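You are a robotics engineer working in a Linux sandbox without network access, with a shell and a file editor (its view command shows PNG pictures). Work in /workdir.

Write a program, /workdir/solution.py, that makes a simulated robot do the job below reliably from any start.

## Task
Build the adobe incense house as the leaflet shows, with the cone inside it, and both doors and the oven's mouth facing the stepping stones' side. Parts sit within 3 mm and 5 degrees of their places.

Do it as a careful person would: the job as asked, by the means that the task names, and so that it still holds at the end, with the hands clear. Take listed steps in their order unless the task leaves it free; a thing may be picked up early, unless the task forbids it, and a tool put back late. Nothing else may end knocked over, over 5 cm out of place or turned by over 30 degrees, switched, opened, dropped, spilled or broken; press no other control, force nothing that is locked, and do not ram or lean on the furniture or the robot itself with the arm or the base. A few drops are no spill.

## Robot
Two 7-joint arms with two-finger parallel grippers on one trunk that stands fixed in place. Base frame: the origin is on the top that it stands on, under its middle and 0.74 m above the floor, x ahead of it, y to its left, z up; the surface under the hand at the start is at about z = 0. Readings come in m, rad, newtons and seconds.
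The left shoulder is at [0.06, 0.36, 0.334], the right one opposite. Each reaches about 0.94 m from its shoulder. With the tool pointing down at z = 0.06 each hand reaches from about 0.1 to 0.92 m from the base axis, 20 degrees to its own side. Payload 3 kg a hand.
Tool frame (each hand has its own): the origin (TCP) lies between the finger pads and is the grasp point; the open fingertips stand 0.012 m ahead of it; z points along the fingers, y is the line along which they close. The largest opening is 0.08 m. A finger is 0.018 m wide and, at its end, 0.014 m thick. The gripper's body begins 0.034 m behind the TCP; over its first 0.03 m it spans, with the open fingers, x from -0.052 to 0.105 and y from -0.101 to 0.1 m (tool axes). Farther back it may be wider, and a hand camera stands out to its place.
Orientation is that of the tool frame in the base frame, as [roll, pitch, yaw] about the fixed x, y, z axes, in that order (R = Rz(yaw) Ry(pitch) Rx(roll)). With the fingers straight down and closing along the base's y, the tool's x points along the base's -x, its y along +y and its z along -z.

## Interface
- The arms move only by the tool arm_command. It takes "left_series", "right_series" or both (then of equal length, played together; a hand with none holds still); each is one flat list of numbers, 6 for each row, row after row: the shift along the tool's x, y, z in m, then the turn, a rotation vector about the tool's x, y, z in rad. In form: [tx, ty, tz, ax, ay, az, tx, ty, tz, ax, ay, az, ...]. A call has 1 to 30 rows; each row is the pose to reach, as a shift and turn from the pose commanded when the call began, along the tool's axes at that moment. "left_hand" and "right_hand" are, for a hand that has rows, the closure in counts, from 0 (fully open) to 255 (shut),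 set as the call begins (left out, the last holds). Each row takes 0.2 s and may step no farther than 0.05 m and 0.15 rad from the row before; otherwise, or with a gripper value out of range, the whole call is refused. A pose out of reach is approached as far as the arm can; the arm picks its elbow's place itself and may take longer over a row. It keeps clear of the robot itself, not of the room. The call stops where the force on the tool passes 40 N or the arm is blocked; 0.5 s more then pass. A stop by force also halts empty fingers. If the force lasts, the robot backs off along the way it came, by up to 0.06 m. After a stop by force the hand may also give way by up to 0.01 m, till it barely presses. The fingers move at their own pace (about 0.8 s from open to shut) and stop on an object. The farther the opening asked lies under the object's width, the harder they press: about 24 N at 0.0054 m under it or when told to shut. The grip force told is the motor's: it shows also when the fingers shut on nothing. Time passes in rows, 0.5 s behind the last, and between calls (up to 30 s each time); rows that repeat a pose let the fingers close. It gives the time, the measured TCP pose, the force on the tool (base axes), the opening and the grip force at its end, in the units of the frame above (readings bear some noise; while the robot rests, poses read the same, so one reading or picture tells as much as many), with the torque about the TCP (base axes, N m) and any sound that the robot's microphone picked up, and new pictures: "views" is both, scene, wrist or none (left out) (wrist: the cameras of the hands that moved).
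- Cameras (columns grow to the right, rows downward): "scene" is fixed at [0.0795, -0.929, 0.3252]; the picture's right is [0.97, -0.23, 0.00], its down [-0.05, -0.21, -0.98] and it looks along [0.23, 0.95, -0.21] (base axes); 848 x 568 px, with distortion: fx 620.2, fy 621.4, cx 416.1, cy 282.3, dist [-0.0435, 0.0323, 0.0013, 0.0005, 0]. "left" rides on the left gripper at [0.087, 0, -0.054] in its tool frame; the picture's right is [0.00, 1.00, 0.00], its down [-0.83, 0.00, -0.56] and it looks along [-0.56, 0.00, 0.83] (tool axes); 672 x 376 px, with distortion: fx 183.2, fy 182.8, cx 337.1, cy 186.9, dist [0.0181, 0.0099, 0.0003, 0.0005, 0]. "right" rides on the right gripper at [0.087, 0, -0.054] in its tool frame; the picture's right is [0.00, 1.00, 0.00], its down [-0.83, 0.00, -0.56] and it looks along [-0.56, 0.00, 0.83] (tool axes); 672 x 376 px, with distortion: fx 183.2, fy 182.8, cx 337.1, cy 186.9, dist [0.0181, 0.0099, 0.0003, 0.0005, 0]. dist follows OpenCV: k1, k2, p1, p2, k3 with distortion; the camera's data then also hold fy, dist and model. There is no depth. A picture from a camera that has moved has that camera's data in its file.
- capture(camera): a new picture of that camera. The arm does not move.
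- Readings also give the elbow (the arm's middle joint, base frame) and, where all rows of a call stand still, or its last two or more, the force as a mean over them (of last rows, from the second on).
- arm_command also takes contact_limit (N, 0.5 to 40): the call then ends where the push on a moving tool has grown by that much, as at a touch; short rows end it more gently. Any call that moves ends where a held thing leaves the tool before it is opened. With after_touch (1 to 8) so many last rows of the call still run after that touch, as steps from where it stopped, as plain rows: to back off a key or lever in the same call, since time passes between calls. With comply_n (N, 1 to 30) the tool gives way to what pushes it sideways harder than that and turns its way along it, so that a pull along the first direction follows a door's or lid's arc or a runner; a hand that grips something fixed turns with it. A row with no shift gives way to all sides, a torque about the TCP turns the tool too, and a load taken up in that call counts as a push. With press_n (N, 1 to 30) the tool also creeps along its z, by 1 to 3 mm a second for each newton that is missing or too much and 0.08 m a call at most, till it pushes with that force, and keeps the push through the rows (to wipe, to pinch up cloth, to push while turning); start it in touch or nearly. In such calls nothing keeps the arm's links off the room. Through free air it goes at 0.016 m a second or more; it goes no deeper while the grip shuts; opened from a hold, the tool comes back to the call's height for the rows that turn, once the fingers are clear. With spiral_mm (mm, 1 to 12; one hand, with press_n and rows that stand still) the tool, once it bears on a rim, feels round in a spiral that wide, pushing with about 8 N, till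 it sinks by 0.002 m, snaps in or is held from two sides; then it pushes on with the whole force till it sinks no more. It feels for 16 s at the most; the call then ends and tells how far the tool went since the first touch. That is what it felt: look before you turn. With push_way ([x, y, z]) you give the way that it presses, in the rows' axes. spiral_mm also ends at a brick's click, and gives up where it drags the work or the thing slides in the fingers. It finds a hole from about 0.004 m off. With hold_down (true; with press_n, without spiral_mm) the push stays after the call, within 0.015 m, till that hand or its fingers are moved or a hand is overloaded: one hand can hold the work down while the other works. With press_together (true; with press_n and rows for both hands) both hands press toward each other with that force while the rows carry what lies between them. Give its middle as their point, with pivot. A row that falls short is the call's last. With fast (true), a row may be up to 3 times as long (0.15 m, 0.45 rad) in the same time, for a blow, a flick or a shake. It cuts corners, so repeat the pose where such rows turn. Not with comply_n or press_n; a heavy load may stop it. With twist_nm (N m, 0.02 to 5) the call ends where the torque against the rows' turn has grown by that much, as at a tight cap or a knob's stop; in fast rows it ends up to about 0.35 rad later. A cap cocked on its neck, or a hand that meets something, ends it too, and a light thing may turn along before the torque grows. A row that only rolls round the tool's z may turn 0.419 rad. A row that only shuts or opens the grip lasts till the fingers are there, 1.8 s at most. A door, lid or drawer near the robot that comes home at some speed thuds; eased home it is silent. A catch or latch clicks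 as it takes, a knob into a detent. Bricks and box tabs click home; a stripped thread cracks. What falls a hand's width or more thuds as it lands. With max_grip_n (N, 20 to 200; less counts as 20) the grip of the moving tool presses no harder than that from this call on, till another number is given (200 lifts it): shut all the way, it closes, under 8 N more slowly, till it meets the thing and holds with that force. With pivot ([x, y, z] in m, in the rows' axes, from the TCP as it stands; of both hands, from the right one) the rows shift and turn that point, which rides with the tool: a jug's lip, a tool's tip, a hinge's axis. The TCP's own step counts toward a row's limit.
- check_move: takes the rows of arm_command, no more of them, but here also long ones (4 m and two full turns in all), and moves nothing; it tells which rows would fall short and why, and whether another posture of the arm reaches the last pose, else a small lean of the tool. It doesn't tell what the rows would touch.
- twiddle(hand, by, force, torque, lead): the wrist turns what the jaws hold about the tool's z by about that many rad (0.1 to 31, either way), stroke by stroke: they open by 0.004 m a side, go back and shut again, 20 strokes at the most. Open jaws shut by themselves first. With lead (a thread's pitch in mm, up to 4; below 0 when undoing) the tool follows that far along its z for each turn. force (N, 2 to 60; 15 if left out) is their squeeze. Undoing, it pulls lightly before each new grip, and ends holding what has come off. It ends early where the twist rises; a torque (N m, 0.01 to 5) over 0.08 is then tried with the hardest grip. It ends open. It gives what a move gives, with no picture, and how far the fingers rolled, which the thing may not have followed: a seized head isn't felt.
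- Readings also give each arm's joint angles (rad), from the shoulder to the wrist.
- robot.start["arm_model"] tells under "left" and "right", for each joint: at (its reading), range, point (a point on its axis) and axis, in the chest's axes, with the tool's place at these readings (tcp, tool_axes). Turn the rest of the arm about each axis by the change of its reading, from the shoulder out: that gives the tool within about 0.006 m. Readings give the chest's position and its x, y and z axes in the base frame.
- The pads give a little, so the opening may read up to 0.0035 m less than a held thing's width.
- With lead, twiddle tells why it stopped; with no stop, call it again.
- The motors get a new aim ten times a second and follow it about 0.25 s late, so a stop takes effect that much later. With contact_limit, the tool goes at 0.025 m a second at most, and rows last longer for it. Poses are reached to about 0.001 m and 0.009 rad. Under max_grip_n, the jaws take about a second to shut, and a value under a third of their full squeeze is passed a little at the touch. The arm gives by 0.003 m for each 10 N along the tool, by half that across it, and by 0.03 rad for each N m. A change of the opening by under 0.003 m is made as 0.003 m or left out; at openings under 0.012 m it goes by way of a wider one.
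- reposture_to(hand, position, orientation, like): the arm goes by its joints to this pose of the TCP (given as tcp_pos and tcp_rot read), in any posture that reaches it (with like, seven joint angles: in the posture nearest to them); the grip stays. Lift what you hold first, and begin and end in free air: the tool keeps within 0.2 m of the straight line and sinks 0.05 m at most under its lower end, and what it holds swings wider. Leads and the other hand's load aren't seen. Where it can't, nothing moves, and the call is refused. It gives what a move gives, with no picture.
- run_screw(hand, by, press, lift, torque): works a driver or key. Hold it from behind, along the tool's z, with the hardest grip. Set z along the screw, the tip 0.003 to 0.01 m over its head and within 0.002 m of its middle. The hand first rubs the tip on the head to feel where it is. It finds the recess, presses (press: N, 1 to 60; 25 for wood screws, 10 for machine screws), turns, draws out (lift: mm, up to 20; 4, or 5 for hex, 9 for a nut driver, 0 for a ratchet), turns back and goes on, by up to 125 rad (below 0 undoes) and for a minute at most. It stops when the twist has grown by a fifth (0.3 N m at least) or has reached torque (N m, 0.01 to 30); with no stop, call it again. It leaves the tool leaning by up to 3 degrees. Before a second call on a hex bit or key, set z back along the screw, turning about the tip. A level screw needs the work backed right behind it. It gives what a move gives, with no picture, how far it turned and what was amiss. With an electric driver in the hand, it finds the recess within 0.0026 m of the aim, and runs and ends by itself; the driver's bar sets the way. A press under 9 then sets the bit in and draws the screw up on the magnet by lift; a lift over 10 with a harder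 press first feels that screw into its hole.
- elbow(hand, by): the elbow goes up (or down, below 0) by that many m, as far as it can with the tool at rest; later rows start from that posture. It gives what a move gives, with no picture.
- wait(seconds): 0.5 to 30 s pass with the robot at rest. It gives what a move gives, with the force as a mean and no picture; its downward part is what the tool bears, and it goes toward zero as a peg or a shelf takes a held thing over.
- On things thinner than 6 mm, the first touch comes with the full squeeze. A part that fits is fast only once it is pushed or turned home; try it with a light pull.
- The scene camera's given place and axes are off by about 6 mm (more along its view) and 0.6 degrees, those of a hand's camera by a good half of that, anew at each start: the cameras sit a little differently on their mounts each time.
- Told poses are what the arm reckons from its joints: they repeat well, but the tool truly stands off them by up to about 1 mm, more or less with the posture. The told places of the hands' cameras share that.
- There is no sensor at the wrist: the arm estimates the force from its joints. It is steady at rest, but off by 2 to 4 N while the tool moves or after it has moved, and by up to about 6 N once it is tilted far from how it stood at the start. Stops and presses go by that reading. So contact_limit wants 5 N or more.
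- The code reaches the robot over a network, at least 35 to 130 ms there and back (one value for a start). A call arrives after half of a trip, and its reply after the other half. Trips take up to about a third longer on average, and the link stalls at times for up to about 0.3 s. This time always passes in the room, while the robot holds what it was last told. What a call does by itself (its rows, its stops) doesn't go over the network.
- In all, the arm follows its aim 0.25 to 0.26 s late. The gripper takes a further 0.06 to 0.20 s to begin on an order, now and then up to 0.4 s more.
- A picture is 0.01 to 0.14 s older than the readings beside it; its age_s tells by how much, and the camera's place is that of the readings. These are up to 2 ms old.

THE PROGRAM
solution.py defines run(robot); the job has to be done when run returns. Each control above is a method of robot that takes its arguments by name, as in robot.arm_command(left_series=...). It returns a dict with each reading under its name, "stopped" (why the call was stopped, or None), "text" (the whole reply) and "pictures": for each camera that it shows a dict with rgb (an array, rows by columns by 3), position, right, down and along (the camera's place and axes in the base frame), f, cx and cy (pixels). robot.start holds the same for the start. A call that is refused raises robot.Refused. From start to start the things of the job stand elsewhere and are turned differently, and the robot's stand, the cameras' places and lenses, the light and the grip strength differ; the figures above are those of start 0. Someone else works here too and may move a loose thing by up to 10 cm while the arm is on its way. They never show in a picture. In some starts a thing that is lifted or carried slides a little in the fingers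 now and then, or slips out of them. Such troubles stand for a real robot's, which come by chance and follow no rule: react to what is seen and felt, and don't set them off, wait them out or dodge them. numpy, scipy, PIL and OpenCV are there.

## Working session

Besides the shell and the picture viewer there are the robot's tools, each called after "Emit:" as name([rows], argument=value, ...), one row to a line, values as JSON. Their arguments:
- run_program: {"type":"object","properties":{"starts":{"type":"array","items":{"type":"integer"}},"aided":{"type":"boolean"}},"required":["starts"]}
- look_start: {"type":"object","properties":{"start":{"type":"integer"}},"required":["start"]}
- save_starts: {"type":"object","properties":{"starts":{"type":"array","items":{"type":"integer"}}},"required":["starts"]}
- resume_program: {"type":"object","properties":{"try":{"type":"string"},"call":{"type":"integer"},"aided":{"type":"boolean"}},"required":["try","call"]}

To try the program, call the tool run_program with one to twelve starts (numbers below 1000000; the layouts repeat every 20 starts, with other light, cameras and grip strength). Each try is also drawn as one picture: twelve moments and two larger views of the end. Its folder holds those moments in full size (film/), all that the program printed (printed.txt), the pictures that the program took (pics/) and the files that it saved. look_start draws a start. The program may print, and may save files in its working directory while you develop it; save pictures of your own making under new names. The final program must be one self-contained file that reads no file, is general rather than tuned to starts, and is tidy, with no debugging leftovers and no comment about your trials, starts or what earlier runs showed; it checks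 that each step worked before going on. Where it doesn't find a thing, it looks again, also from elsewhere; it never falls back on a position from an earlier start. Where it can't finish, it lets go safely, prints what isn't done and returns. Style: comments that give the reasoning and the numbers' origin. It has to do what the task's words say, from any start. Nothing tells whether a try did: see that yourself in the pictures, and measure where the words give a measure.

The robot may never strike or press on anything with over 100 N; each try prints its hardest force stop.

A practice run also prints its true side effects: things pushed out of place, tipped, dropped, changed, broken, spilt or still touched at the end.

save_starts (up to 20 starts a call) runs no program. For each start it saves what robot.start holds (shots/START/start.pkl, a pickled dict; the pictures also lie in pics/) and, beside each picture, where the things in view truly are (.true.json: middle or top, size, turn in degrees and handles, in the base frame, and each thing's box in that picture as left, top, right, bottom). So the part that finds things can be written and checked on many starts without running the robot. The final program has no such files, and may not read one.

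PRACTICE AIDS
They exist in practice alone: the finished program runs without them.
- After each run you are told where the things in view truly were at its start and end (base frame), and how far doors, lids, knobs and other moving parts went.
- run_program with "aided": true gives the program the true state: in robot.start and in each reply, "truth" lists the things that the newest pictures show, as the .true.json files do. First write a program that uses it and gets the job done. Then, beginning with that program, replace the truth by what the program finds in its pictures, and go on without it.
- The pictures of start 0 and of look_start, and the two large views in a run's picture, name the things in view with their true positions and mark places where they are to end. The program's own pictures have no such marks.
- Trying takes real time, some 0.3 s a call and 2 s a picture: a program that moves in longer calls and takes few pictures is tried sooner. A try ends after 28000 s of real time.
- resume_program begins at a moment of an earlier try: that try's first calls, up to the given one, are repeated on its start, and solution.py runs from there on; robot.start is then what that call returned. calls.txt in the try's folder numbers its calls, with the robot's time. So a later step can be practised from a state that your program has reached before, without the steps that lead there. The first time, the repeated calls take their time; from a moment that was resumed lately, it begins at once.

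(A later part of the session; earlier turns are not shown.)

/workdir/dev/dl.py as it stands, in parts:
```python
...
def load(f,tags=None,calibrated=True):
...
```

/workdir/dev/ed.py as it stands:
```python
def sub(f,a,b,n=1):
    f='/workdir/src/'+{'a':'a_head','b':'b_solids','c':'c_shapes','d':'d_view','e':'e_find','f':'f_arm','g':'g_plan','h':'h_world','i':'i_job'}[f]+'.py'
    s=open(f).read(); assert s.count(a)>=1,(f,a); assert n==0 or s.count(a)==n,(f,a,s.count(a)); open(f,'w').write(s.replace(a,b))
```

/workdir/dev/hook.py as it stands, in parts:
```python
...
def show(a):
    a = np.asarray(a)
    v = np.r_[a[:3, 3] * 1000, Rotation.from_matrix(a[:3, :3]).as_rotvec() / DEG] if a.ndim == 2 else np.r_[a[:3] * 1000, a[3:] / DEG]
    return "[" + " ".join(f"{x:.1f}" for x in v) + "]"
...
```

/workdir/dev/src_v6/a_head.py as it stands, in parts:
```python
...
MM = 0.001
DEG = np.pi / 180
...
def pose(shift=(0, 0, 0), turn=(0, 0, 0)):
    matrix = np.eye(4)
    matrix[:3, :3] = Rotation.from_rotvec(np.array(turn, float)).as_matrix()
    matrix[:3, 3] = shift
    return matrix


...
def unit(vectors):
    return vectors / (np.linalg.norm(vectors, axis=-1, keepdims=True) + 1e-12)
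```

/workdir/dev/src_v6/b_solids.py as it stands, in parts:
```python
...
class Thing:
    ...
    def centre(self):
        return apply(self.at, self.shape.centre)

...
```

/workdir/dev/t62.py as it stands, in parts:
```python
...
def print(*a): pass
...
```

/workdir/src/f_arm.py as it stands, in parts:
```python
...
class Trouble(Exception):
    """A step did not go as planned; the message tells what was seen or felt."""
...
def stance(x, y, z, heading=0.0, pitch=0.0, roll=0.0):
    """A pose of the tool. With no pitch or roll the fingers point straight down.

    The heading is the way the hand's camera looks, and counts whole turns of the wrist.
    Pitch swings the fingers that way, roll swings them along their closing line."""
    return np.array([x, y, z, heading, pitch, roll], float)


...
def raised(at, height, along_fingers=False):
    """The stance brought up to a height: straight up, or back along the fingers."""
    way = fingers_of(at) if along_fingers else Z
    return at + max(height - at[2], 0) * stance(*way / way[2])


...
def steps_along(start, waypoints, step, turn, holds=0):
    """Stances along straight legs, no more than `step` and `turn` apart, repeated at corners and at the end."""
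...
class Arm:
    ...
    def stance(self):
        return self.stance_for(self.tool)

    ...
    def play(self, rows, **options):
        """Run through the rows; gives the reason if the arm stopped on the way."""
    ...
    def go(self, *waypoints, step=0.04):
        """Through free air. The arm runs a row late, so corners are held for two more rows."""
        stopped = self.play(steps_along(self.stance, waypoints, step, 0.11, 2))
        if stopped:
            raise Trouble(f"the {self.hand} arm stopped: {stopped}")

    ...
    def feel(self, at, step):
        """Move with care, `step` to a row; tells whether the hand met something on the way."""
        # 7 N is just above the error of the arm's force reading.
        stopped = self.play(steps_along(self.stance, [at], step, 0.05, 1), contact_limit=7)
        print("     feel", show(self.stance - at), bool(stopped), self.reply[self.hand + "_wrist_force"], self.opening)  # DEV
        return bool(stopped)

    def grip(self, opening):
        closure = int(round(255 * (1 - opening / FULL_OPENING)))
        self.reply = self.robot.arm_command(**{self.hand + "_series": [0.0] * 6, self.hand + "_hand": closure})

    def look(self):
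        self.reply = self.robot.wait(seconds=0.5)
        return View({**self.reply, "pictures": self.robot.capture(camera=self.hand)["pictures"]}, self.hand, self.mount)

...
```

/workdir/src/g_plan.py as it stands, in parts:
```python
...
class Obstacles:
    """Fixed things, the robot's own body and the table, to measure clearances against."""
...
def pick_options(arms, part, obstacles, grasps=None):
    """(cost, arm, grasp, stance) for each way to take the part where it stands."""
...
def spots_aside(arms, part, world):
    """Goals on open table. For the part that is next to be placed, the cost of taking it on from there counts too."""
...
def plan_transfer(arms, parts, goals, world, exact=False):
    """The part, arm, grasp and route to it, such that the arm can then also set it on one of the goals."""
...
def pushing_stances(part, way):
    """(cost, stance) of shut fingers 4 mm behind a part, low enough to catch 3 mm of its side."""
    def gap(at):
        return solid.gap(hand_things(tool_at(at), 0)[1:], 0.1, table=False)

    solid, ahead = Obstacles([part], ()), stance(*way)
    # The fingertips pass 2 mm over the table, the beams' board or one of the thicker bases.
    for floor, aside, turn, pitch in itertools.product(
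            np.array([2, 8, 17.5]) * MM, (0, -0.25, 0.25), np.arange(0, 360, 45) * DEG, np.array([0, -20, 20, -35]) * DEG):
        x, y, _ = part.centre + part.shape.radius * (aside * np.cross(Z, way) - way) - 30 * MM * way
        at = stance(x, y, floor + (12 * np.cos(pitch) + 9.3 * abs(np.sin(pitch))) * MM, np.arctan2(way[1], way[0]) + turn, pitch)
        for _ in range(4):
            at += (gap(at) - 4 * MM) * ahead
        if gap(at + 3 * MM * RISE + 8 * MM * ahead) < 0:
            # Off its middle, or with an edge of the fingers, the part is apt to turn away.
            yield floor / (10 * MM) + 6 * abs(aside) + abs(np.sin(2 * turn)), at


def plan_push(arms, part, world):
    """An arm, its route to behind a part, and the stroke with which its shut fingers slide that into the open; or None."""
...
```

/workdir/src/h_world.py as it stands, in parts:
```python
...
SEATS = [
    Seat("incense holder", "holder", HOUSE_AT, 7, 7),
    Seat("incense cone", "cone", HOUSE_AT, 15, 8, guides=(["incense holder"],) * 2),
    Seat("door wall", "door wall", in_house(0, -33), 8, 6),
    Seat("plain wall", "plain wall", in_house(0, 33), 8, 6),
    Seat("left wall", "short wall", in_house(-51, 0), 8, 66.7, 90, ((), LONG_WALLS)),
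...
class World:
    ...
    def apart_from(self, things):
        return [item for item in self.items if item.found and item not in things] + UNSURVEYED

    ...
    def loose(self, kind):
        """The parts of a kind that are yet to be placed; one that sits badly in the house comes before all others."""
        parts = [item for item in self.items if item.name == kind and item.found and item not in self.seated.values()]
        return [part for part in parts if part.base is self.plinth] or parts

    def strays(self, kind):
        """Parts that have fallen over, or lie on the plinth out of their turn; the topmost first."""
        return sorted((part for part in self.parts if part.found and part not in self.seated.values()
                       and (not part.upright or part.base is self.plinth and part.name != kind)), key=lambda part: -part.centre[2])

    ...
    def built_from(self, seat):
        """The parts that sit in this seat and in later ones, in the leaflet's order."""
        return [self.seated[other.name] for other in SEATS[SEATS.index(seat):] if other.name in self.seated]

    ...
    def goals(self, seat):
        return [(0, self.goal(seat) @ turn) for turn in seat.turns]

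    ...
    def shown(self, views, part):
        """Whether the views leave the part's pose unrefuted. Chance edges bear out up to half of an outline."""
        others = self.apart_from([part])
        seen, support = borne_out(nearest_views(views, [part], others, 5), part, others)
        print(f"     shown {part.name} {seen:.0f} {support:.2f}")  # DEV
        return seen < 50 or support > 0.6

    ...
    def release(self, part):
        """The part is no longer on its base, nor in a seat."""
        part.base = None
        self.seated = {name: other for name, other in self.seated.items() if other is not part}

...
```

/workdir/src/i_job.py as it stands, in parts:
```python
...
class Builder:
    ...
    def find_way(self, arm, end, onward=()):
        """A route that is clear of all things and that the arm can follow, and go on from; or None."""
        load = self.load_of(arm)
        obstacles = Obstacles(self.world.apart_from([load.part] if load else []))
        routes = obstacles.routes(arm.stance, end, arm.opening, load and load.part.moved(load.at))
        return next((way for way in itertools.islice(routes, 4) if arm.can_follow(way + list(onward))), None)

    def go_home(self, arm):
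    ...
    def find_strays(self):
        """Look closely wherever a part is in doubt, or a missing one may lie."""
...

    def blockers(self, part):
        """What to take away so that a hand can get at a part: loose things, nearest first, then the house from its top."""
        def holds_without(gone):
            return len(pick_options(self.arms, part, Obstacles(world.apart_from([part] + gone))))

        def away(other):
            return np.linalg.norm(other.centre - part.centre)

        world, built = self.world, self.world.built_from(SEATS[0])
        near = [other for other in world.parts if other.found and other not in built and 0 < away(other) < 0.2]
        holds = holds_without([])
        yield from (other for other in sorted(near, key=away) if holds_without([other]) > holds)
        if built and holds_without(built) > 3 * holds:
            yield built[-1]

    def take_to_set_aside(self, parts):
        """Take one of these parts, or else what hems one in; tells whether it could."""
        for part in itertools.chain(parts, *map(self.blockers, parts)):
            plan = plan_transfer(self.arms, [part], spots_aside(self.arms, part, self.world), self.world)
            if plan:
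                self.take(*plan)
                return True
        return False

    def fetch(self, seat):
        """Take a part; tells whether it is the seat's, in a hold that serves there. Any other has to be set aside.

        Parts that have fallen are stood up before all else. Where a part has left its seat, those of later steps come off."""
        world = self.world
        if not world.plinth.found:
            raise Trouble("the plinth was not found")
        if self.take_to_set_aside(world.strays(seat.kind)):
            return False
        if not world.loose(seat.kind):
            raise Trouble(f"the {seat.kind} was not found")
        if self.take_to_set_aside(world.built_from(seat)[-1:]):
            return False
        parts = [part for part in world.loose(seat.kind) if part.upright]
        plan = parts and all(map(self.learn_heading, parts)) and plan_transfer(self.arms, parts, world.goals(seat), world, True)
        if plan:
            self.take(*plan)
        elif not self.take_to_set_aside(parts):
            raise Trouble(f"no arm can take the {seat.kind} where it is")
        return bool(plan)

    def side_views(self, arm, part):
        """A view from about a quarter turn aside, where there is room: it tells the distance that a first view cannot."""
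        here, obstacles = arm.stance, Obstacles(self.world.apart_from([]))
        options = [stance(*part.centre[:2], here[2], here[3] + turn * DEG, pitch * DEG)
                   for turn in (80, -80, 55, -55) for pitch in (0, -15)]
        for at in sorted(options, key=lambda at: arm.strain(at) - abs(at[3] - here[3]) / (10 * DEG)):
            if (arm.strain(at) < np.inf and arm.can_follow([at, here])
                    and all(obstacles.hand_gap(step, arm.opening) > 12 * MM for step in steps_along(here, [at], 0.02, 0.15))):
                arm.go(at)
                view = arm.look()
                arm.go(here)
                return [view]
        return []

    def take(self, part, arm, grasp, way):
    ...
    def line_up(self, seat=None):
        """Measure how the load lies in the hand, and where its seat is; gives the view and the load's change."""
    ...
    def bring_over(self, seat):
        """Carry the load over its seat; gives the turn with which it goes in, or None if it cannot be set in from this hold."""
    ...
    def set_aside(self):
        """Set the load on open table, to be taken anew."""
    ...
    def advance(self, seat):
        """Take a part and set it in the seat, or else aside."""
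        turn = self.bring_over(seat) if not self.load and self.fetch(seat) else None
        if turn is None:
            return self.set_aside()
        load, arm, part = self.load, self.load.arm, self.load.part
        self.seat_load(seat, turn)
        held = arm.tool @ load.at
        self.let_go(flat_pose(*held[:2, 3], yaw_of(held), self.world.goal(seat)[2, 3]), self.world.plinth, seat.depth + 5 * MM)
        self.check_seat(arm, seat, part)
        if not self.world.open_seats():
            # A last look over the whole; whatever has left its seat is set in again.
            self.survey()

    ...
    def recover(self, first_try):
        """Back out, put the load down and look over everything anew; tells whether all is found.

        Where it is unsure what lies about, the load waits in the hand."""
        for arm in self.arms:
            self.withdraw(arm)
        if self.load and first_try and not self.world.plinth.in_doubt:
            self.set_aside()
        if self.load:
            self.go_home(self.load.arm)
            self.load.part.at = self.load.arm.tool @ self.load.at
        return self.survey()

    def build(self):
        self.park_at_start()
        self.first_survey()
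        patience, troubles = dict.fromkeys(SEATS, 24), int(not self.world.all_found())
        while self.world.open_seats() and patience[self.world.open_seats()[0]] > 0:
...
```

```bash
cd /workdir && export OMP_NUM_THREADS=1; python3 - <<'E'
exec(open('/workdir/dev/ed.py').read())
sub('g','yield floor / (10 * MM) + 6','yield floor / (4 * MM) + 6')
s=open('/workdir/src/i_job.py').read()
a=s.index('    def blockers('); b=s.index('    def side_views(')
s=s[:a]+'''    def blockers(self, part):
        """What has to go before a hand can get at a part: loose things, nearest first, then the house from its top."""
        def holds_without(groups):
            return len(pick_options(self.arms, part, Obstacles(world.apart_from(sum(groups, [part])))))

        def away(other):
            return np.linalg.norm(other.centre - part.centre)

        world, built, enough = self.world, self.world.built_from(SEATS[0]), 0
        near = [other for other in world.parts if other.found and other not in built and 0 < away(other) < 0.2]
        gone, enough = [[other] for other in sorted(near, key=away)] + [built], 2 * holds_without([]) + 1
        if holds_without(gone) >= enough:
            for group in gone[::-1]:
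                fewer = [other for other in gone if other is not group]
                gone = fewer if holds_without(fewer) >= enough else gone
            yield from (group[-1] for group in gone)

    def move_aside(self, part):
        """Take a part and set it on open table, more upright if it has fallen; tells whether it could."""
        plan = plan_transfer(self.arms, [part], spots_aside(self.arms, part, self.world), self.world)
        if plan:
            self.take(*plan)
            self.set_aside()
        return bool(plan)

    def slide_out(self, part):
        """Push a part along the table to where there is more room round it; tells whether it could."""
        plan = part not in self.world.seated.values() and plan_push(self.arms, part, self.world)
        if plan:
            arm, way, stroke = plan
            arm.go(*way[:-1])
            arm.grip(0)
            part.in_doubt = True
            if not self.world.shown([arm.look()], part):
                raise Trouble(f"the {part.name} is not where it was seen")
            if arm.feel(way[-1], 5 * MM):
                raise Trouble(f"the hand met something beside the {part.name}")
            arm.feel(way[-1] + stroke, 5 * MM)
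            self.world.release(part)
            part.at = pose(arm.stance[:3] - way[-1][:3]) @ part.at
            back = arm.stance - 3 * MM * unit(stroke)
            arm.go(back, raised(back, 0.11), step=8 * MM)
            self.go_home(arm)
            self.find_strays()
        return bool(plan)

    def make_way(self, parts):
        """Get one of these parts into the open, or else take away what hems one in; tells whether it could."""
        return (any(map(self.move_aside, parts)) or any(map(self.slide_out, parts))
                or any(self.move_aside(other) for part in parts for other in self.blockers(part)))

    def fetch(self, seat):
        """Take the seat's part in a hold that serves there, or else do one step toward that.

        Parts that have fallen are stood up before all else. Where a part has left its seat, those of later steps come off."""
        world = self.world
        if not world.plinth.found:
            raise Trouble("the plinth was not found")
        if self.make_way(world.strays(seat.kind)):
            return
        if not world.loose(seat.kind):
            raise Trouble(f"the {seat.kind} was not found")
        if self.make_way(world.built_from(seat)[-1:]):
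            return
        parts = [part for part in world.loose(seat.kind) if part.upright]
        plan = parts and all(map(self.learn_heading, parts)) and plan_transfer(self.arms, parts, world.goals(seat), world, True)
        if plan:
            self.take(*plan)
        elif not self.make_way(parts):
            raise Trouble(f"no arm can take the {seat.kind} where it is")

'''.replace("world, built, enough = self.world, self.world.built_from(SEATS[0]), 0","world, built = self.world, self.world.built_from(SEATS[0])")+s[b:]
old=open('/workdir/dev/src_v6/i_job.py').read(); print(old[old.index('        parts = [part for part in world.loose(seat.kind) if part.upright]'):old.index('    def side_views(')])
open('/workdir/src/i_job.py','w').write(s)
sub('i','''        turn = self.bring_over(seat) if not self.load and self.fetch(seat) else None
        if turn is None:
            return self.set_aside()
''','''        if self.load:
            return self.set_aside()
        self.fetch(seat)
        if not self.load:
            return
        turn = self.bring_over(seat)
        if turn is None:
            return self.set_aside()
''')
E
```

```text
        parts = [part for part in world.loose(seat.kind) if part.upright]
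        plan = parts and all(map(self.learn_heading, parts)) and plan_transfer(self.arms, parts, world.goals(seat), world, True)
        if plan:
            self.take(*plan)
        elif not self.take_to_set_aside(parts):
            raise Trouble(f"no arm can take the {seat.kind} where it is")
        return bool(plan)
```

```bash
cd /workdir && export OMP_NUM_THREADS=1; cat > dev/x8.py <<'E'

# drop drill: the normal job, with the fingers opened once after the lift of some parts
DRILL = ["door wall", "plain wall", "short wall", "short wall"]; LAST = 6
del SEATS[LAST:]
_take = Builder.take
def _drill_take(self, part, arm, grasp, way):
    _take(self, part, arm, grasp, way)
    if part.name in DRILL and not getattr(part, "drilled", False) and not grasp.turning:
        part.drilled = True
        rnd = np.random.default_rng(int(abs(part.at[0, 3]) * 1e7))
        self.line_up()
        try:
            if rnd.random() < 0.3:
                route = self.find_way(arm, stance(*self.world.plinth.centre[:2], 0.18, *arm.stance[3:]))
                if route:
                    rows = steps_along(arm.stance, route, 0.04, 0.11); arm.play(rows[:rnd.integers(1, len(rows) * 2 // 3 + 2)])
            else:
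                arm.go(arm.stance + np.r_[rnd.uniform(-6, 6, 2) * MM, 0, rnd.uniform(-6, 6, 3) * DEG])
        except Trouble as t: print("drill", t)
        arm.grip(min(grasp.width + 0.012, 0.08)); arm.grip(0)
        print("DROP", part.name, show(arm.stance))
        raise Trouble("drill")
Builder.take = _drill_take
World.all_found = lambda self: all(item.found for item in self.parts + [self.plinth])
E
cat build.py; python3 build.py dev/x8.py
```

```text
import glob,sys
src=''.join(open(f).read() for f in sorted(glob.glob('/workdir/src/*.py')))
if 'final' in sys.argv:
    src=''.join(l for l in src.splitlines(True) if not l.rstrip().endswith('# DEV'))
else:
    src+=open('/workdir/dev/hook.py').read()
    for f in sys.argv[1:]: src+=open(f).read()
compile(src,'solution.py','exec'); open('/workdir/solution.py','w').write(src); print(len(src.splitlines()),'lines')
2697 lines
```

Emit:
run_program(starts=[148,130,131,134,135,137,143,144], aided=true)

```text
start 148: the program ran to its end; ended at 3644 s after 1681 calls; force stops 0; side effects: none; picture: runs/027_start148/film.png
truly, at the start (base frame, m): clay yard plinth middle [0.276, -0.017, 0.007], turned 19.0 degrees; door wall middle [0.268, 0.274, 0.042], turned -99.0 degrees; plain wall middle [0.312, 0.268, 0.042], turned -99.0 degrees; short wall middle [0.361, 0.297, 0.042], turned -99.0 degrees; short wall middle [0.35, 0.226, 0.042], turned -99.0 degrees; roof beam middle [0.297, -0.174, 0.019], turned 5.0 degrees; roof beam middle [0.3, -0.211, 0.019], turned 5.0 degrees; roof beam middle [0.304, -0.249, 0.019], turned 5.0 degrees; flat roof middle [0.449, -0.169, 0.011], turned -102.0 degrees; upper room middle [0.241, 0.149, 0.016], turned 0.0 degrees; chimney pot middle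 [0.469, -0.079, 0.013], turned -24.0 degrees; incense holder middle [0.336, 0.426, 0.008], turned -77.0 degrees; incense cone middle [0.429, 0.247, 0.016], turned -131.0 degrees; dome oven middle [0.446, 0.102, 0.02], turned -125.0 degrees; clay cactus middle [0.088, -0.151, 0.034], turned 44.0 degrees; adobe house leaflet middle [0.617, -0.047, 0.133], turned -84.0 degrees
truly, at the end (base frame, m): clay yard plinth middle [0.276, -0.017, 0.007], turned 19.0 degrees; door wall middle [0.295, 0.278, 0.026], turned -101.0 degrees; plain wall middle [0.341, 0.264, 0.027], turned -98.0 degrees; short wall middle [0.39, 0.292, 0.02], turned -98.0 degrees; short wall middle [0.388, 0.22, 0.015], turned -98.0 degrees; roof beam middle [0.297, -0.174, 0.019], turned 5.0 degrees; roof beam middle [0.3, -0.211, 0.019], turned 5.0 degrees; roof beam middle [0.304, -0.249, 0.019], turned 5.0 degrees; flat roof middle [0.449, -0.169, 0.011], turned -102.0 degrees; upper room middle [0.241, 0.149, 0.016], turned 0.0 degrees; chimney pot middle [0.469, -0.079, 0.013], turned -24.0 degrees; incense holder middle [0.238, -0.015, 0.015], turned -46.0 degrees; incense cone middle [0.238, -0.016, 0.031], turned -127.0 degrees; dome oven middle [0.446, 0.102, 0.02], turned -125.0 degrees; clay cactus middle [0.088, -0.151, 0.034], turned 44.0 degrees; candle middle [0.347, 0.709, 0.04], turned -90.0 degrees
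real 6163 cpu 1636 seated 2 troubles ['drill.', 'the plain wall is not where it was seen.', 'the hand met something beside the plain wall.'] ['Not done: door wall, plain wall, left wall, right wall.']

start 130: the program ran to its end; ended at 2929 s after 1548 calls; force stops 0; side effects: none; picture: runs/027_start130/film.png
truly, at the start (base frame, m): clay yard plinth middle [0.195, 0.017, 0.007], turned -72.0 degrees; door wall middle [0.335, 0.276, 0.042], turned -93.0 degrees; plain wall middle [0.379, 0.273, 0.042], turned -93.0 degrees; short wall middle [0.425, 0.307, 0.042], turned -93.0 degrees; short wall middle [0.421, 0.235, 0.042], turned -93.0 degrees; roof beam middle [0.338, -0.153, 0.019], turned -7.0 degrees; roof beam middle [0.333, -0.19, 0.019], turned -7.0 degrees; roof beam middle [0.329, -0.228, 0.019], turned -7.0 degrees; flat roof middle [0.448, -0.251, 0.011], turned 6.0 degrees; upper room middle [0.459, -0.139, 0.016], turned -16.0 degrees; chimney pot middle [0.233, 0.182, 0.013], turned 163.0 degrees; incense holder middle [0.488, 0.279, 0.008], turned 101.0 degrees; incense cone middle [0.381, 0.112, 0.016], turned -133.0 degrees; dome oven middle [0.384, -0.084, 0.02], turned 41.0 degrees; clay cactus middle [0.138, -0.158, 0.034], turned -71.0 degrees; adobe house leaflet middle [0.64, 0.01, 0.133], turned -91.0 degrees
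truly, at the end (base frame, m): clay yard plinth middle [0.195, 0.017, 0.007], turned -72.0 degrees; door wall middle [0.166, 0.045, 0.041], turned -73.0 degrees; plain wall middle [0.229, 0.066, 0.041], turned -72.0 degrees; short wall middle [0.213, 0.006, 0.041], turned -162.0 degrees; short wall middle [0.182, 0.103, 0.041], turned -162.0 degrees; roof beam middle [0.338, -0.153, 0.019], turned -7.0 degrees; roof beam middle [0.333, -0.19, 0.019], turned -7.0 degrees; roof beam middle [0.329, -0.228, 0.019], turned -7.0 degrees; flat roof middle [0.448, -0.251, 0.011], turned 6.0 degrees; upper room middle [0.459, -0.139, 0.016], turned -16.0 degrees; chimney pot middle [0.233, 0.182, 0.013], turned 163.0 degrees; incense holder middle [0.198, 0.056, 0.015], turned 96.0 degrees; incense cone middle [0.198, 0.055, 0.031], turned -130.0 degrees; dome oven middle [0.384, -0.084, 0.02], turned 41.0 degrees; clay cactus middle [0.138, -0.158, 0.034], turned -71.0 degrees; candle middle [0.347, 0.709, 0.04], turned -90.0 degrees
real 4802 cpu 678 seated 6 troubles ['the holder is not where it was seen.', 'drill.', 'the left arm stopped: stopped in row 5 (left hand): the held thing left the tool; the commanded pose is now the measured one.', 'drill.', 'drill.', 'drill.'] []

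start 131: the program ran to its end; ended at 2063 s after 1156 calls; force stops 0; side effects: none; picture: runs/027_start131/film.png
truly, at the start (base frame, m): clay yard plinth middle [0.192, -0.044, 0.007], turned -176.0 degrees; door wall middle [0.38, 0.164, 0.042], turned -105.0 degrees; plain wall middle [0.423, 0.153, 0.042], turned -105.0 degrees; short wall middle [0.475, 0.177, 0.042], turned -105.0 degrees; short wall middle [0.456, 0.107, 0.042], turned -105.0 degrees; roof beam middle [0.216, -0.21, 0.019], turned 18.0 degrees; roof beam middle [0.228, -0.246, 0.019], turned 18.0 degrees; roof beam middle [0.24, -0.282, 0.019], turned 18.0 degrees; flat roof middle [0.448, -0.183, 0.011], turned -128.0 degrees; upper room middle [0.369, -0.072, 0.016], turned 115.0 degrees; chimney pot middle [0.332, -0.013, 0.013], turned 4.0 degrees; incense holder middle [0.306, 0.166, 0.008], turned 12.0 degrees; incense cone middle [0.533, 0.226, 0.016], turned 168.0 degrees; dome oven middle [0.433, 0.024, 0.02], turned 144.0 degrees; clay cactus middle [0.477, -0.089, 0.034], turned 107.0 degrees; adobe house leaflet middle [0.642, -0.046, 0.133], turned -90.0 degrees
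truly, at the end (base frame, m): clay yard plinth middle [0.192, -0.043, 0.007], turned -176.0 degrees; door wall middle [0.226, -0.022, 0.041], turned -176.0 degrees; plain wall middle [0.231, -0.088, 0.041], turned -176.0 degrees; short wall middle [0.178, -0.058, 0.041], turned -86.0 degrees; short wall middle [0.28, -0.051, 0.041], turned -86.0 degrees; roof beam middle [0.216, -0.21, 0.019], turned 18.0 degrees; roof beam middle [0.228, -0.246, 0.019], turned 18.0 degrees; roof beam middle [0.24, -0.282, 0.019], turned 18.0 degrees; flat roof middle [0.448, -0.183, 0.011], turned -128.0 degrees; upper room middle [0.369, -0.072, 0.016], turned 115.0 degrees; chimney pot middle [0.332, -0.013, 0.013], turned 4.0 degrees; dome oven middle [0.433, 0.024, 0.02], turned 144.0 degrees; clay cactus middle [0.477, -0.089, 0.034], turned 107.0 degrees; extruder leaflet middle [0.634, -0.725, 0.133], turned -90.0 degrees; candle middle [0.347, 0.661, 0.04], turned -90.0 degrees; candle middle [0.347, 0.609, 0.04], turned -90.0 degrees
real 3637 cpu 543 seated 6 troubles ['drill.', 'drill.', 'drill.', 'drill.'] []

start 134: the program ran to its end; ended at 1100 s after 555 calls; force stops 0; side effects: none; picture: runs/027_start134/film.png
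truly, at the start (base frame, m): clay yard plinth middle [0.258, 0.011, 0.007], turned -81.0 degrees; door wall middle [0.283, 0.304, 0.042], turned -94.0 degrees; plain wall middle [0.327, 0.301, 0.042], turned -94.0 degrees; short wall middle [0.374, 0.333, 0.042], turned -94.0 degrees; short wall middle [0.368, 0.261, 0.042], turned -94.0 degrees; roof beam middle [0.236, -0.187, 0.019], turned -11.0 degrees; roof beam middle [0.228, -0.224, 0.019], turned -11.0 degrees; roof beam middle [0.221, -0.262, 0.019], turned -11.0 degrees; flat roof middle [0.408, -0.014, 0.011], turned -90.0 degrees; upper room middle [0.428, -0.16, 0.016], turned 44.0 degrees; chimney pot middle [0.481, 0.07, 0.013], turned 34.0 degrees; incense holder middle [0.41, 0.133, 0.008], turned -166.0 degrees; incense cone middle [0.493, 0.159, 0.016], turned 128.0 degrees; dome oven middle [0.324, -0.286, 0.02], turned -30.0 degrees; clay cactus middle [0.522, -0.328, 0.034], turned 155.0 degrees; adobe house leaflet middle [0.634, 0.02, 0.133], turned -90.0 degrees
truly, at the end (base frame, m): clay yard plinth middle [0.258, 0.011, 0.007], turned -81.0 degrees; door wall middle [0.244, 0.312, 0.015], turned -88.0 degrees; plain wall middle [0.327, 0.301, 0.042], turned -94.0 degrees; short wall middle [0.374, 0.333, 0.042], turned -94.0 degrees; short wall middle [0.368, 0.261, 0.042], turned -94.0 degrees; roof beam middle [0.236, -0.187, 0.019], turned -11.0 degrees; roof beam middle [0.228, -0.224, 0.019], turned -11.0 degrees; roof beam middle [0.221, -0.262, 0.019], turned -11.0 degrees; flat roof middle [0.408, -0.014, 0.011], turned -90.0 degrees; upper room middle [0.428, -0.16, 0.016], turned 44.0 degrees; chimney pot middle [0.481, 0.07, 0.013], turned 34.0 degrees; incense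 holder middle [0.265, 0.049, 0.015], turned -162.0 degrees; incense cone middle [0.266, 0.049, 0.031], turned 115.0 degrees; dome oven middle [0.324, -0.286, 0.02], turned -30.0 degrees; clay cactus middle [0.522, -0.328, 0.034], turned 155.0 degrees; extruder leaflet middle [0.634, -0.625, 0.133], turned -90.0 degrees
real 2272 cpu 475 seated 2 troubles ['drill.', 'no arm can take the door wall where it is.', 'no arm can take the door wall where it is.', 'no arm can take the door wall where it is.', 'no arm can take the door wall where it is.', 'no arm can take the door wall where it is.'] ['Not done: door wall, plain wall, left wall, right wall.']

start 135: the program ran to its end; ended at 970 s after 562 calls; force stops 0; side effects: none; picture: runs/027_start135/film.png
truly, at the start (base frame, m): clay yard plinth middle [0.258, 0.008, 0.007], turned -103.0 degrees; door wall middle [0.262, 0.224, 0.042], turned -79.0 degrees; plain wall middle [0.305, 0.233, 0.042], turned -79.0 degrees; short wall middle [0.341, 0.277, 0.042], turned -79.0 degrees; short wall middle [0.355, 0.207, 0.042], turned -79.0 degrees; roof beam middle [0.169, -0.152, 0.019], turned -11.0 degrees; roof beam middle [0.162, -0.19, 0.019], turned -11.0 degrees; roof beam middle [0.154, -0.227, 0.019], turned -11.0 degrees; flat roof middle [0.3, -0.177, 0.011], turned -90.0 degrees; upper room middle [0.173, 0.168, 0.016], turned 109.0 degrees; chimney pot middle [0.396, -0.011, 0.013], turned -115.0 degrees; incense holder middle [0.071, 0.219, 0.008], turned -59.0 degrees; incense cone middle [0.246, 0.349, 0.016], turned 22.0 degrees; dome oven middle [0.38, -0.209, 0.02], turned 169.0 degrees; clay cactus middle [0.317, -0.275, 0.034], turned -145.0 degrees; adobe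 house leaflet middle [0.543, 0.037, 0.133], turned -90.0 degrees
truly, at the end (base frame, m): clay yard plinth middle [0.258, 0.008, 0.007], turned -103.0 degrees; door wall middle [0.2, 0.256, 0.005], turned -77.0 degrees; plain wall middle [0.305, 0.233, 0.042], turned -79.0 degrees; short wall middle [0.341, 0.277, 0.042], turned -79.0 degrees; short wall middle [0.355, 0.207, 0.042], turned -79.0 degrees; roof beam middle [0.169, -0.152, 0.019], turned -11.0 degrees; roof beam middle [0.162, -0.19, 0.019], turned -11.0 degrees; roof beam middle [0.154, -0.227, 0.019], turned -11.0 degrees; flat roof middle [0.3, -0.177, 0.011], turned -90.0 degrees; upper room middle [0.172, 0.168, 0.016], turned 112.0 degrees; chimney pot middle [0.396, -0.011, 0.013], turned -115.0 degrees; incense holder middle [0.279, 0.04, 0.015], turned -52.0 degrees; incense cone middle [0.278, 0.04, 0.031], turned 56.0 degrees; dome oven middle [0.38, -0.209, 0.02], turned 169.0 degrees; clay cactus middle [0.317, -0.275, 0.034], turned -145.0 degrees; extruder leaflet middle [0.534, -0.625, 0.133], turned -90.0 degrees
real 1707 cpu 237 seated 2 troubles ['drill.', 'no arm can take the door wall where it is.', 'no arm can take the door wall where it is.', 'no arm can take the door wall where it is.', 'no arm can take the door wall where it is.', 'no arm can take the door wall where it is.'] ['Not done: door wall, plain wall, left wall, right wall.']

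start 137: the program ran to its end; ended at 3171 s after 1330 calls; force stops 0; side effects: none; picture: runs/027_start137/film.png
truly, at the start (base frame, m): clay yard plinth middle [0.303, -0.1, 0.007], turned -89.0 degrees; door wall middle [0.301, 0.181, 0.042], turned -70.0 degrees; plain wall middle [0.343, 0.196, 0.042], turned -70.0 degrees; short wall middle [0.372, 0.245, 0.042], turned -70.0 degrees; short wall middle [0.396, 0.177, 0.042], turned -70.0 degrees; roof beam middle [0.352, -0.287, 0.019], turned 15.0 degrees; roof beam middle [0.361, -0.323, 0.019], turned 15.0 degrees; roof beam middle [0.371, -0.36, 0.019], turned 15.0 degrees; flat roof middle [0.495, -0.364, 0.011], turned 23.0 degrees; upper room middle [0.121, 0.027, 0.016], turned 150.0 degrees; chimney pot middle [0.129, -0.204, 0.013], turned -16.0 degrees; incense holder middle [0.202, 0.067, 0.008], turned 94.0 degrees; incense cone middle [0.234, 0.208, 0.016], turned 101.0 degrees; dome oven middle [0.425, -0.037, 0.02], turned -70.0 degrees; clay cactus middle [0.476, -0.134, 0.034], turned -65.0 degrees; adobe house leaflet middle [0.625, -0.075, 0.133], turned -87.0 degrees
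truly, at the end (base frame, m): clay yard plinth middle [0.303, -0.1, 0.007], turned -89.0 degrees; door wall middle [0.322, 0.198, 0.027], turned -72.0 degrees; plain wall middle [0.369, 0.206, 0.028], turned -70.0 degrees; short wall middle [0.406, 0.257, 0.015], turned -71.0 degrees; short wall middle [0.428, 0.189, 0.015], turned -69.0 degrees; roof beam middle [0.352, -0.287, 0.019], turned 15.0 degrees; roof beam middle [0.361, -0.323, 0.019], turned 15.0 degrees; roof beam middle [0.371, -0.36, 0.019], turned 15.0 degrees; flat roof middle [0.495, -0.364, 0.011], turned 23.0 degrees; upper room middle [0.121, 0.027, 0.016], turned 150.0 degrees; chimney pot middle [0.129, -0.204, 0.013], turned -16.0 degrees; incense holder middle [0.317, -0.063, 0.015], turned 83.0 degrees; incense cone middle [0.317, -0.063, 0.031], turned 71.0 degrees; dome oven middle [0.425, -0.037, 0.02], turned -70.0 degrees; clay cactus middle [0.476, -0.134, 0.034], turned -65.0 degrees; extruder leaflet middle [0.634, -0.725, 0.133], turned -90.0 degrees
real 6606 cpu 2380 seated 2 troubles ['drill.', 'the door wall was not found.', 'the hand met something on its way down to the short wall.'] ['Not done: door wall, plain wall, left wall, right wall.']

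start 143: the program ran to its end; ended at 2645 s after 1426 calls; force stops 0; side effects: none; picture: runs/027_start143/film.png
truly, at the start (base frame, m): clay yard plinth middle [0.214, -0.023, 0.007], turned 86.0 degrees; door wall middle [0.383, 0.113, 0.042], turned -118.0 degrees; plain wall middle [0.422, 0.092, 0.042], turned -118.0 degrees; short wall middle [0.477, 0.104, 0.042], turned -118.0 degrees; short wall middle [0.444, 0.04, 0.042], turned -118.0 degrees; roof beam middle [0.226, -0.22, 0.019], turned -2.0 degrees; roof beam middle [0.225, -0.258, 0.019], turned -2.0 degrees; roof beam middle [0.224, -0.296, 0.019], turned -2.0 degrees; flat roof middle [0.367, -0.269, 0.011], turned 122.0 degrees; upper room middle [0.356, -0.063, 0.016], turned 116.0 degrees; chimney pot middle [0.241, 0.176, 0.013], turned -112.0 degrees; incense cone middle [0.312, 0.276, 0.016], turned -41.0 degrees; dome oven middle [0.475, -0.065, 0.02], turned -42.0 degrees; clay cactus middle [0.406, -0.161, 0.034], turned 39.0 degrees; adobe house leaflet middle [0.635, -0.114, 0.133], turned -89.0 degrees; slotted drying block middle [0.422, 0.092, 0.008], turned -118.0 degrees
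truly, at the end (base frame, m): clay yard plinth middle [0.214, -0.023, 0.007], turned 86.0 degrees; door wall middle [0.23, -0.059, 0.041], turned 86.0 degrees; plain wall middle [0.164, -0.056, 0.041], turned 86.0 degrees; short wall middle [0.194, -0.108, 0.041], turned -4.0 degrees; short wall middle [0.201, -0.006, 0.041], turned 176.0 degrees; roof beam middle [0.226, -0.22, 0.019], turned -2.0 degrees; roof beam middle [0.225, -0.258, 0.019], turned -2.0 degrees; roof beam middle [0.224, -0.296, 0.019], turned -2.0 degrees; flat roof middle [0.367, -0.269, 0.011], turned 122.0 degrees; upper room middle [0.356, -0.063, 0.016], turned 116.0 degrees; chimney pot middle [0.241, 0.176, 0.013], turned -112.0 degrees; incense holder middle [0.198, -0.057, 0.015], turned -129.0 degrees; dome oven middle [0.475, -0.065, 0.02], turned -42.0 degrees; clay cactus middle [0.406, -0.161, 0.034], turned 39.0 degrees; extruder leaflet middle [0.634, -0.725, 0.133], turned -90.0 degrees; candle middle [0.347, 0.661, 0.04], turned -90.0 degrees
real 4310 cpu 613 seated 6 troubles ['drill.', 'drill.', 'drill.', 'drill.', 'the left arm stopped: stopped in row 5 (left hand): the held thing left the tool; the commanded pose is now the measured one.', 'the right arm stopped: stopped in row 4 (right hand): the held thing left the tool; the commanded pose is now the measured one.'] []

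start 144: the program ran to its end; ended at 920 s after 451 calls; force stops 0; side effects: none; picture: runs/027_start144/film.png
truly, at the start (base frame, m): clay yard plinth middle [0.2, 0.029, 0.007], turned -97.0 degrees; door wall middle [0.336, 0.168, 0.042], turned -88.0 degrees; plain wall middle [0.38, 0.169, 0.042], turned -88.0 degrees; short wall middle [0.423, 0.207, 0.042], turned -88.0 degrees; short wall middle [0.425, 0.135, 0.042], turned -88.0 degrees; roof beam middle [0.171, -0.177, 0.019], turned -16.0 degrees; roof beam middle [0.161, -0.213, 0.019], turned -16.0 degrees; roof beam middle [0.15, -0.25, 0.019], turned -16.0 degrees; flat roof middle [0.367, 0.016, 0.011], turned -31.0 degrees; upper room middle [0.176, 0.192, 0.016], turned -132.0 degrees; chimney pot middle [0.118, 0.187, 0.013], turned 157.0 degrees; incense holder middle [0.329, -0.069, 0.008], turned 160.0 degrees; incense cone middle [0.429, 0.348, 0.016], turned 47.0 degrees; dome oven middle [0.356, -0.271, 0.02], turned 92.0 degrees; clay cactus middle [0.344, -0.166, 0.034], turned -8.0 degrees; adobe house leaflet middle [0.589, -0.005, 0.133], turned -90.0 degrees
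truly, at the end (base frame, m): clay yard plinth middle [0.2, 0.029, 0.007], turned -97.0 degrees; door wall middle [0.295, 0.311, 0.005], turned -86.0 degrees; plain wall middle [0.38, 0.169, 0.042], turned -88.0 degrees; short wall middle [0.423, 0.207, 0.042], turned -88.0 degrees; short wall middle [0.425, 0.135, 0.042], turned -88.0 degrees; roof beam middle [0.171, -0.177, 0.019], turned -16.0 degrees; roof beam middle [0.161, -0.213, 0.019], turned -16.0 degrees; roof beam middle [0.15, -0.25, 0.019], turned -16.0 degrees; flat roof middle [0.367, 0.016, 0.011], turned -31.0 degrees; upper room middle [0.176, 0.192, 0.016], turned -132.0 degrees; chimney pot middle [0.118, 0.187, 0.013], turned 157.0 degrees; incense holder middle [0.218, 0.063, 0.015], turned 169.0 degrees; incense cone middle [0.218, 0.064, 0.031], turned 41.0 degrees; dome oven middle [0.356, -0.271, 0.02], turned 92.0 degrees; clay cactus middle [0.344, -0.166, 0.034], turned -8.0 degrees; slotted drying block middle [0.38, 0.169, 0.008], turned -88.0 degrees
real 1723 cpu 269 seated 2 troubles ['drill.', 'the door wall is not where it was seen.', 'the door wall is not where it was seen.', 'the left arm fell short of its aim.', 'the left arm fell short of its aim.', 'the left arm fell short of its aim.'] ['Not done: door wall, plain wall, left wall, right wall.']
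```

```bash
cd /workdir; for s in 134 135 144; do echo "#### $s"; sed -n '/^DROP/,$p' runs/027_start$s/log.txt | grep -v "posture\|shown\|look plan\|alikes\|newest\|trim\|^==" | cut -c1-190 | awk '!seen[$0]++' | head -32; done
```

```text
#### 134
DROP door wall [289.6 309.0 116.0 91.1 5.0 3.8]
Looking again: drill.
The door wall has slipped out of the fingers.
  search door wall 0.27 [252.0 312.5 -0.0 -0.0 0.0 -98.9]
     spot door wall 0.89 0.262 0.307
   check: left 4/5 [268.9 313.6 129.5 -140.0 20.0 0.0] the arm would meet the robot's body short by 0.019 m and 0.0 rad
  identify [262.0 307.0 0.0 0.0 0.0 0.0] | door wall 495 0.88 [276.3 313.0 24.7 80.0 -79.2 -58.5]
  registered door wall [276.3 313.0 25.1 80.0 -79.2 -58.5] None False
Looking again: no arm can take the door wall where it is.
Not done: door wall, plain wall, left wall, right wall.
#### 135
DROP door wall [259.2 222.5 116.4 98.7 -5.1 -4.8]
Looking again: drill.
The door wall has slipped out of the fingers.
  search door wall 0.32 [221.9 211.8 0.1 -0.0 0.0 88.0]
     spot door wall 0.89 0.232 0.211
   check: left 4/5 [240.2 219.0 128.5 -140.0 20.0 0.0] the arm would meet the robot's body short by 0.035 m and 0.0 rad
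   check: left 6/7 [238.9 197.3 131.1 -60.0 0.0 0.0] the arm would meet the robot's body short by 0.051 m and 0.0 rad
   check: left 5/6 [233.8 195.8 131.1 -80.0 0.0 0.0] the arm would meet the robot's body short by 0.054 m and 0.0 rad
   check: left 8/9 [243.2 200.5 131.1 -40.0 0.0 0.0] the arm would meet the robot's body short by 0.05 m and 0.0 rad
   check: left 5/12 [317.6 233.0 184.5 -77.8 11.2 -0.1] the arm would meet the robot's body short by 0.004 m and 0.227 rad
   check: left 4/9 [315.2 228.1 184.0 -80.1 10.1 -0.0] the arm would meet the robot's body short by 0.004 m and 0.157 rad
   check: left 4/12 [318.4 234.4 185.4 -73.4 20.2 -0.1] the arm would meet the robot's body short by 0.007 m and 0.419 rad
   check: left 4/12 [308.6 216.1 185.4 -73.4 13.5 -0.1] the arm would meet the robot's body short by 0.014 m and 0.419 rad
   check: left 4/12 [324.0 245.9 185.4 -73.4 20.2 -0.1] the arm would meet the robot's body short by 0.002 m and 0.384 rad
   check: left 4/12 [313.2 224.4 188.2 -80.1 20.2 -0.1] the arm would meet the robot's body short by 0.009 m and 0.314 rad
  identify [232.0 211.0 0.0 0.0 0.0 0.0] | door wall 642 0.91 [259.3 217.9 25.8 87.1 -74.1 -55.5]
  registered door wall [259.3 217.9 24.9 87.1 -74.1 -55.5] None False
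Looking again: no arm can take the door wall where it is.
  push plan door wall right cost 20.3 [252.0 138.6 29.5 30.0 0.0 0.0] [-37.0 64.1 0.0 0.0 0.0 0.0] 12
     feel [0.5 0.2 -0.2 -0.1 0.1 0.3] False [0.5, -0.9, 0.4] 0.0
     feel [-0.6 0.2 -0.0 -0.1 -0.2 -0.1] False [-0.6, -1.3, -0.5] 0.0
  confirm door wall 242 0.40 [18.8 -6.0 -7.1 1.2 0.2 2.9]
  identify [190.2 277.1 0.0 0.0 0.0 0.0] | door wall 142 0.92 [232.5 263.2 5.0 74.6 -59.3 -60.0]
  registered door wall [232.5 263.2 6.0 74.9 -59.7 -59.7] None False
Not done: door wall, plain wall, left wall, right wall.
#### 144
DROP door wall [341.0 171.0 115.4 94.6 3.4 -3.8]
Looking again: drill.
The door wall has slipped out of the fingers.
  search door wall 0.31 [296.7 127.5 0.0 0.0 0.0 80.6]
     spot door wall 0.88 0.319 0.175
  identify [319.0 175.0 0.0 0.0 0.0 0.0] | door wall 697 0.88 [336.2 177.7 21.4 73.3 -65.9 -63.9]
  registered door wall [336.3 177.7 22.1 72.1 -64.7 -64.7] None False
   check: left 9/13 [286.5 297.7 110.0 96.2 -45.0 -0.0] joint 4 at its end (1 is at the shoulder) short by 0.046 m and 0.0 rad
  push plan door wall right cost 14.3 [303.1 97.2 20.0 -0.0 0.0 0.0] [0.0 144.0 0.0 0.0 0.0 0.0] 234
Looking again: the door wall is not where it was seen.
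  confirm door wall 1203 0.88 [1.0 -1.1 -9.1 -0.2 -1.7 0.2]
  identify [303.3 174.0 0.0 0.0 0.0 0.0] | door wall 721 0.87 [336.1 177.6 21.3 73.2 -66.0 -63.6]
  registered door wall [336.2 177.6 21.7 72.1 -64.6 -64.6] None False
   check: left 9/13 [286.2 298.0 110.0 96.3 -45.0 -0.0] joint 4 at its end (1 is at the shoulder) short by 0.046 m and 0.0 rad
  push plan door wall right cost 16.2 [303.0 97.2 20.0 -0.0 0.0 0.0] [0.0 144.0 0.0 0.0 0.0 0.0] 224
  confirm door wall 1203 0.86 [0.6 -0.6 -9.0 0.1 -1.6 0.1]
  identify [303.3 174.0 0.0 0.0 0.0 0.0] | door wall 718 0.86 [336.1 177.7 21.2 73.3 -65.9 -63.9]
  registered door wall [336.1 177.7 21.8 72.1 -64.7 -64.7] None False
   check: left 9/13 [286.4 298.0 110.0 96.2 -45.0 -0.0] joint 4 at its end (1 is at the shoulder) short by 0.051 m and 0.0 rad
  push plan door wall left cost 17.0 [302.9 97.3 20.0 -0.0 0.0 0.0] [0.0 144.0 0.0 0.0 0.0 0.0] 230
     feel [0.8 -0.1 -0.3 -0.1 0.0 0.1] False [2.0, 1.9, -1.2] 0.0
     feel [-0.6 -0.1 0.1 -0.2 0.0 0.1] False [1.3, -0.3, -2.3] 0.0
short [302.3 238.2 110.0 -0.2 0.0 0.1] [302.7 238.5 53.4 -0.2 0.0 0.2] ight_grip_width: 0.0082
right_grip_force: 0.1
right_joint angles: [0.492, -0.255, -1.175, 2.096, -0.258, 1.159, -1.782]
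right_elbow: [0.053, -0.45, 0.6479]
left joints allow a turn about the tool's z of: [0.873, -1.047]
chest position: [0.0001, 0.0001, 0.334]
chest axes: [[1.0, 0.0001, 0.0], [-0.0001, 1.0, 0.0], [0.0, 0.0, 1.0]]
Looking again: the left arm fell short of its aim.
short [302.8 238.4 110.0 -0.2 0.0 0.1] [303.1 238.6 54.9 -0.2 0.1 0.1]  -0.04]
right_grip_width: 0.0082
```

```bash
cd /workdir && for s in 148 137; do echo "#### $s"; sed -n '/^DROP/,$p' runs/027_start$s/log.txt | grep "plan \|registered\|Looking\|^==\|grip\|has left\|not where\|Not done" | grep -v "look plan" | cut -c1-170 | head -48; done; python3 - <<'E'
import pickle
C=pickle.load(open('/workdir/runs/027_start144/calls.pkl','rb'))
for i,c in enumerate(C):
    if c[0]=='arm_command' and any('short' in k for k in c[3]): print(i+1,[(k,v) for k,v in c[3].items() if 'short' in k],c[3]['left_joint angles'],c[3]['left_elbow']); break
E
```

```text
#### 148
Looking again: drill.
== door wall 334.2
  not where it was: rack
  has left its base: plain wall
  has left its base: short wall
  has left its base: short wall
  registered plain wall [309.4 268.0 17.8 -52.8 60.9 -83.5] rack False
== door wall 1357.1
  push plan plain wall right cost 14.8 [284.4 248.2 29.5 105.0 0.0 0.0] [139.1 37.3 0.0 0.0 0.0 0.0] 3684
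Looking again: the plain wall is not where it was seen.
== door wall 1399.4
  registered plain wall [309.3 268.1 17.7 -52.5 60.8 -83.7] rack False
== door wall 2534.7
  push plan plain wall right cost 14.9 [291.4 263.5 29.5 180.0 0.0 0.0] [124.0 0.0 0.0 0.0 0.0 0.0] 3546
Looking again: the hand met something beside the plain wall.
== door wall 2580.0
  registered plain wall [309.2 268.0 19.5 -53.5 61.5 -83.1] rack False
  registered plain wall [309.4 268.2 17.5 -53.2 61.3 -83.3] rack False
Not done: door wall, plain wall, left wall, right wall.
#### 137
Looking again: drill.
== door wall 324.1
  not where it was: rack
  has left its base: plain wall
  has left its base: short wall
  has left its base: short wall
  registered short wall [375.8 246.6 25.4 -92.8 65.6 -47.4] None False
  registered short wall [394.7 177.2 21.7 -83.2 57.7 -51.8] None False
  registered short wall [375.9 247.0 26.0 -93.4 65.5 -47.8] None False
  registered short wall [375.7 246.7 25.7 -93.4 64.7 -48.4] None False
== door wall 1122.1
Looking again: the door wall was not found.
== door wall 1122.1
  registered short wall [376.3 246.8 25.9 -93.3 65.7 -47.4] None False
  registered plain wall [340.3 195.2 17.4 47.0 67.8 93.8] rack False
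  registered short wall [395.2 177.1 21.6 -83.5 58.6 -51.9] None False
  registered short wall [375.5 246.5 25.6 69.3 99.0 70.6] None False
  registered short wall [395.2 176.8 24.3 64.1 90.5 79.8] None False
  registered short wall [375.7 246.8 25.6 69.1 99.0 70.6] None False
== door wall 2083.8
  plan short wall left cost 68.6 [407.9 258.1 22.2 -160.5 0.0 1.0] [420.7 61.3 17.9 -119.5 -8.3 0.0] 5 4 0.18
Looking again: the hand met something on its way down to the short wall.
== door wall 2135.7
  registered short wall [376.0 247.0 25.9 -93.4 65.3 -47.6] None False
  registered short wall [375.9 246.5 26.2 -93.6 65.6 -47.5] None False
  registered short wall [398.6 177.0 26.0 -93.9 64.2 -45.4] None False
  registered short wall [399.0 177.4 27.3 -94.5 65.0 -44.5] None False
  registered plain wall [339.9 195.1 16.6 45.7 65.7 94.6] rack False
  registered short wall [398.4 177.3 25.8 -94.0 63.8 -45.5] None False
Not done: door wall, plain wall, left wall, right wall.
```

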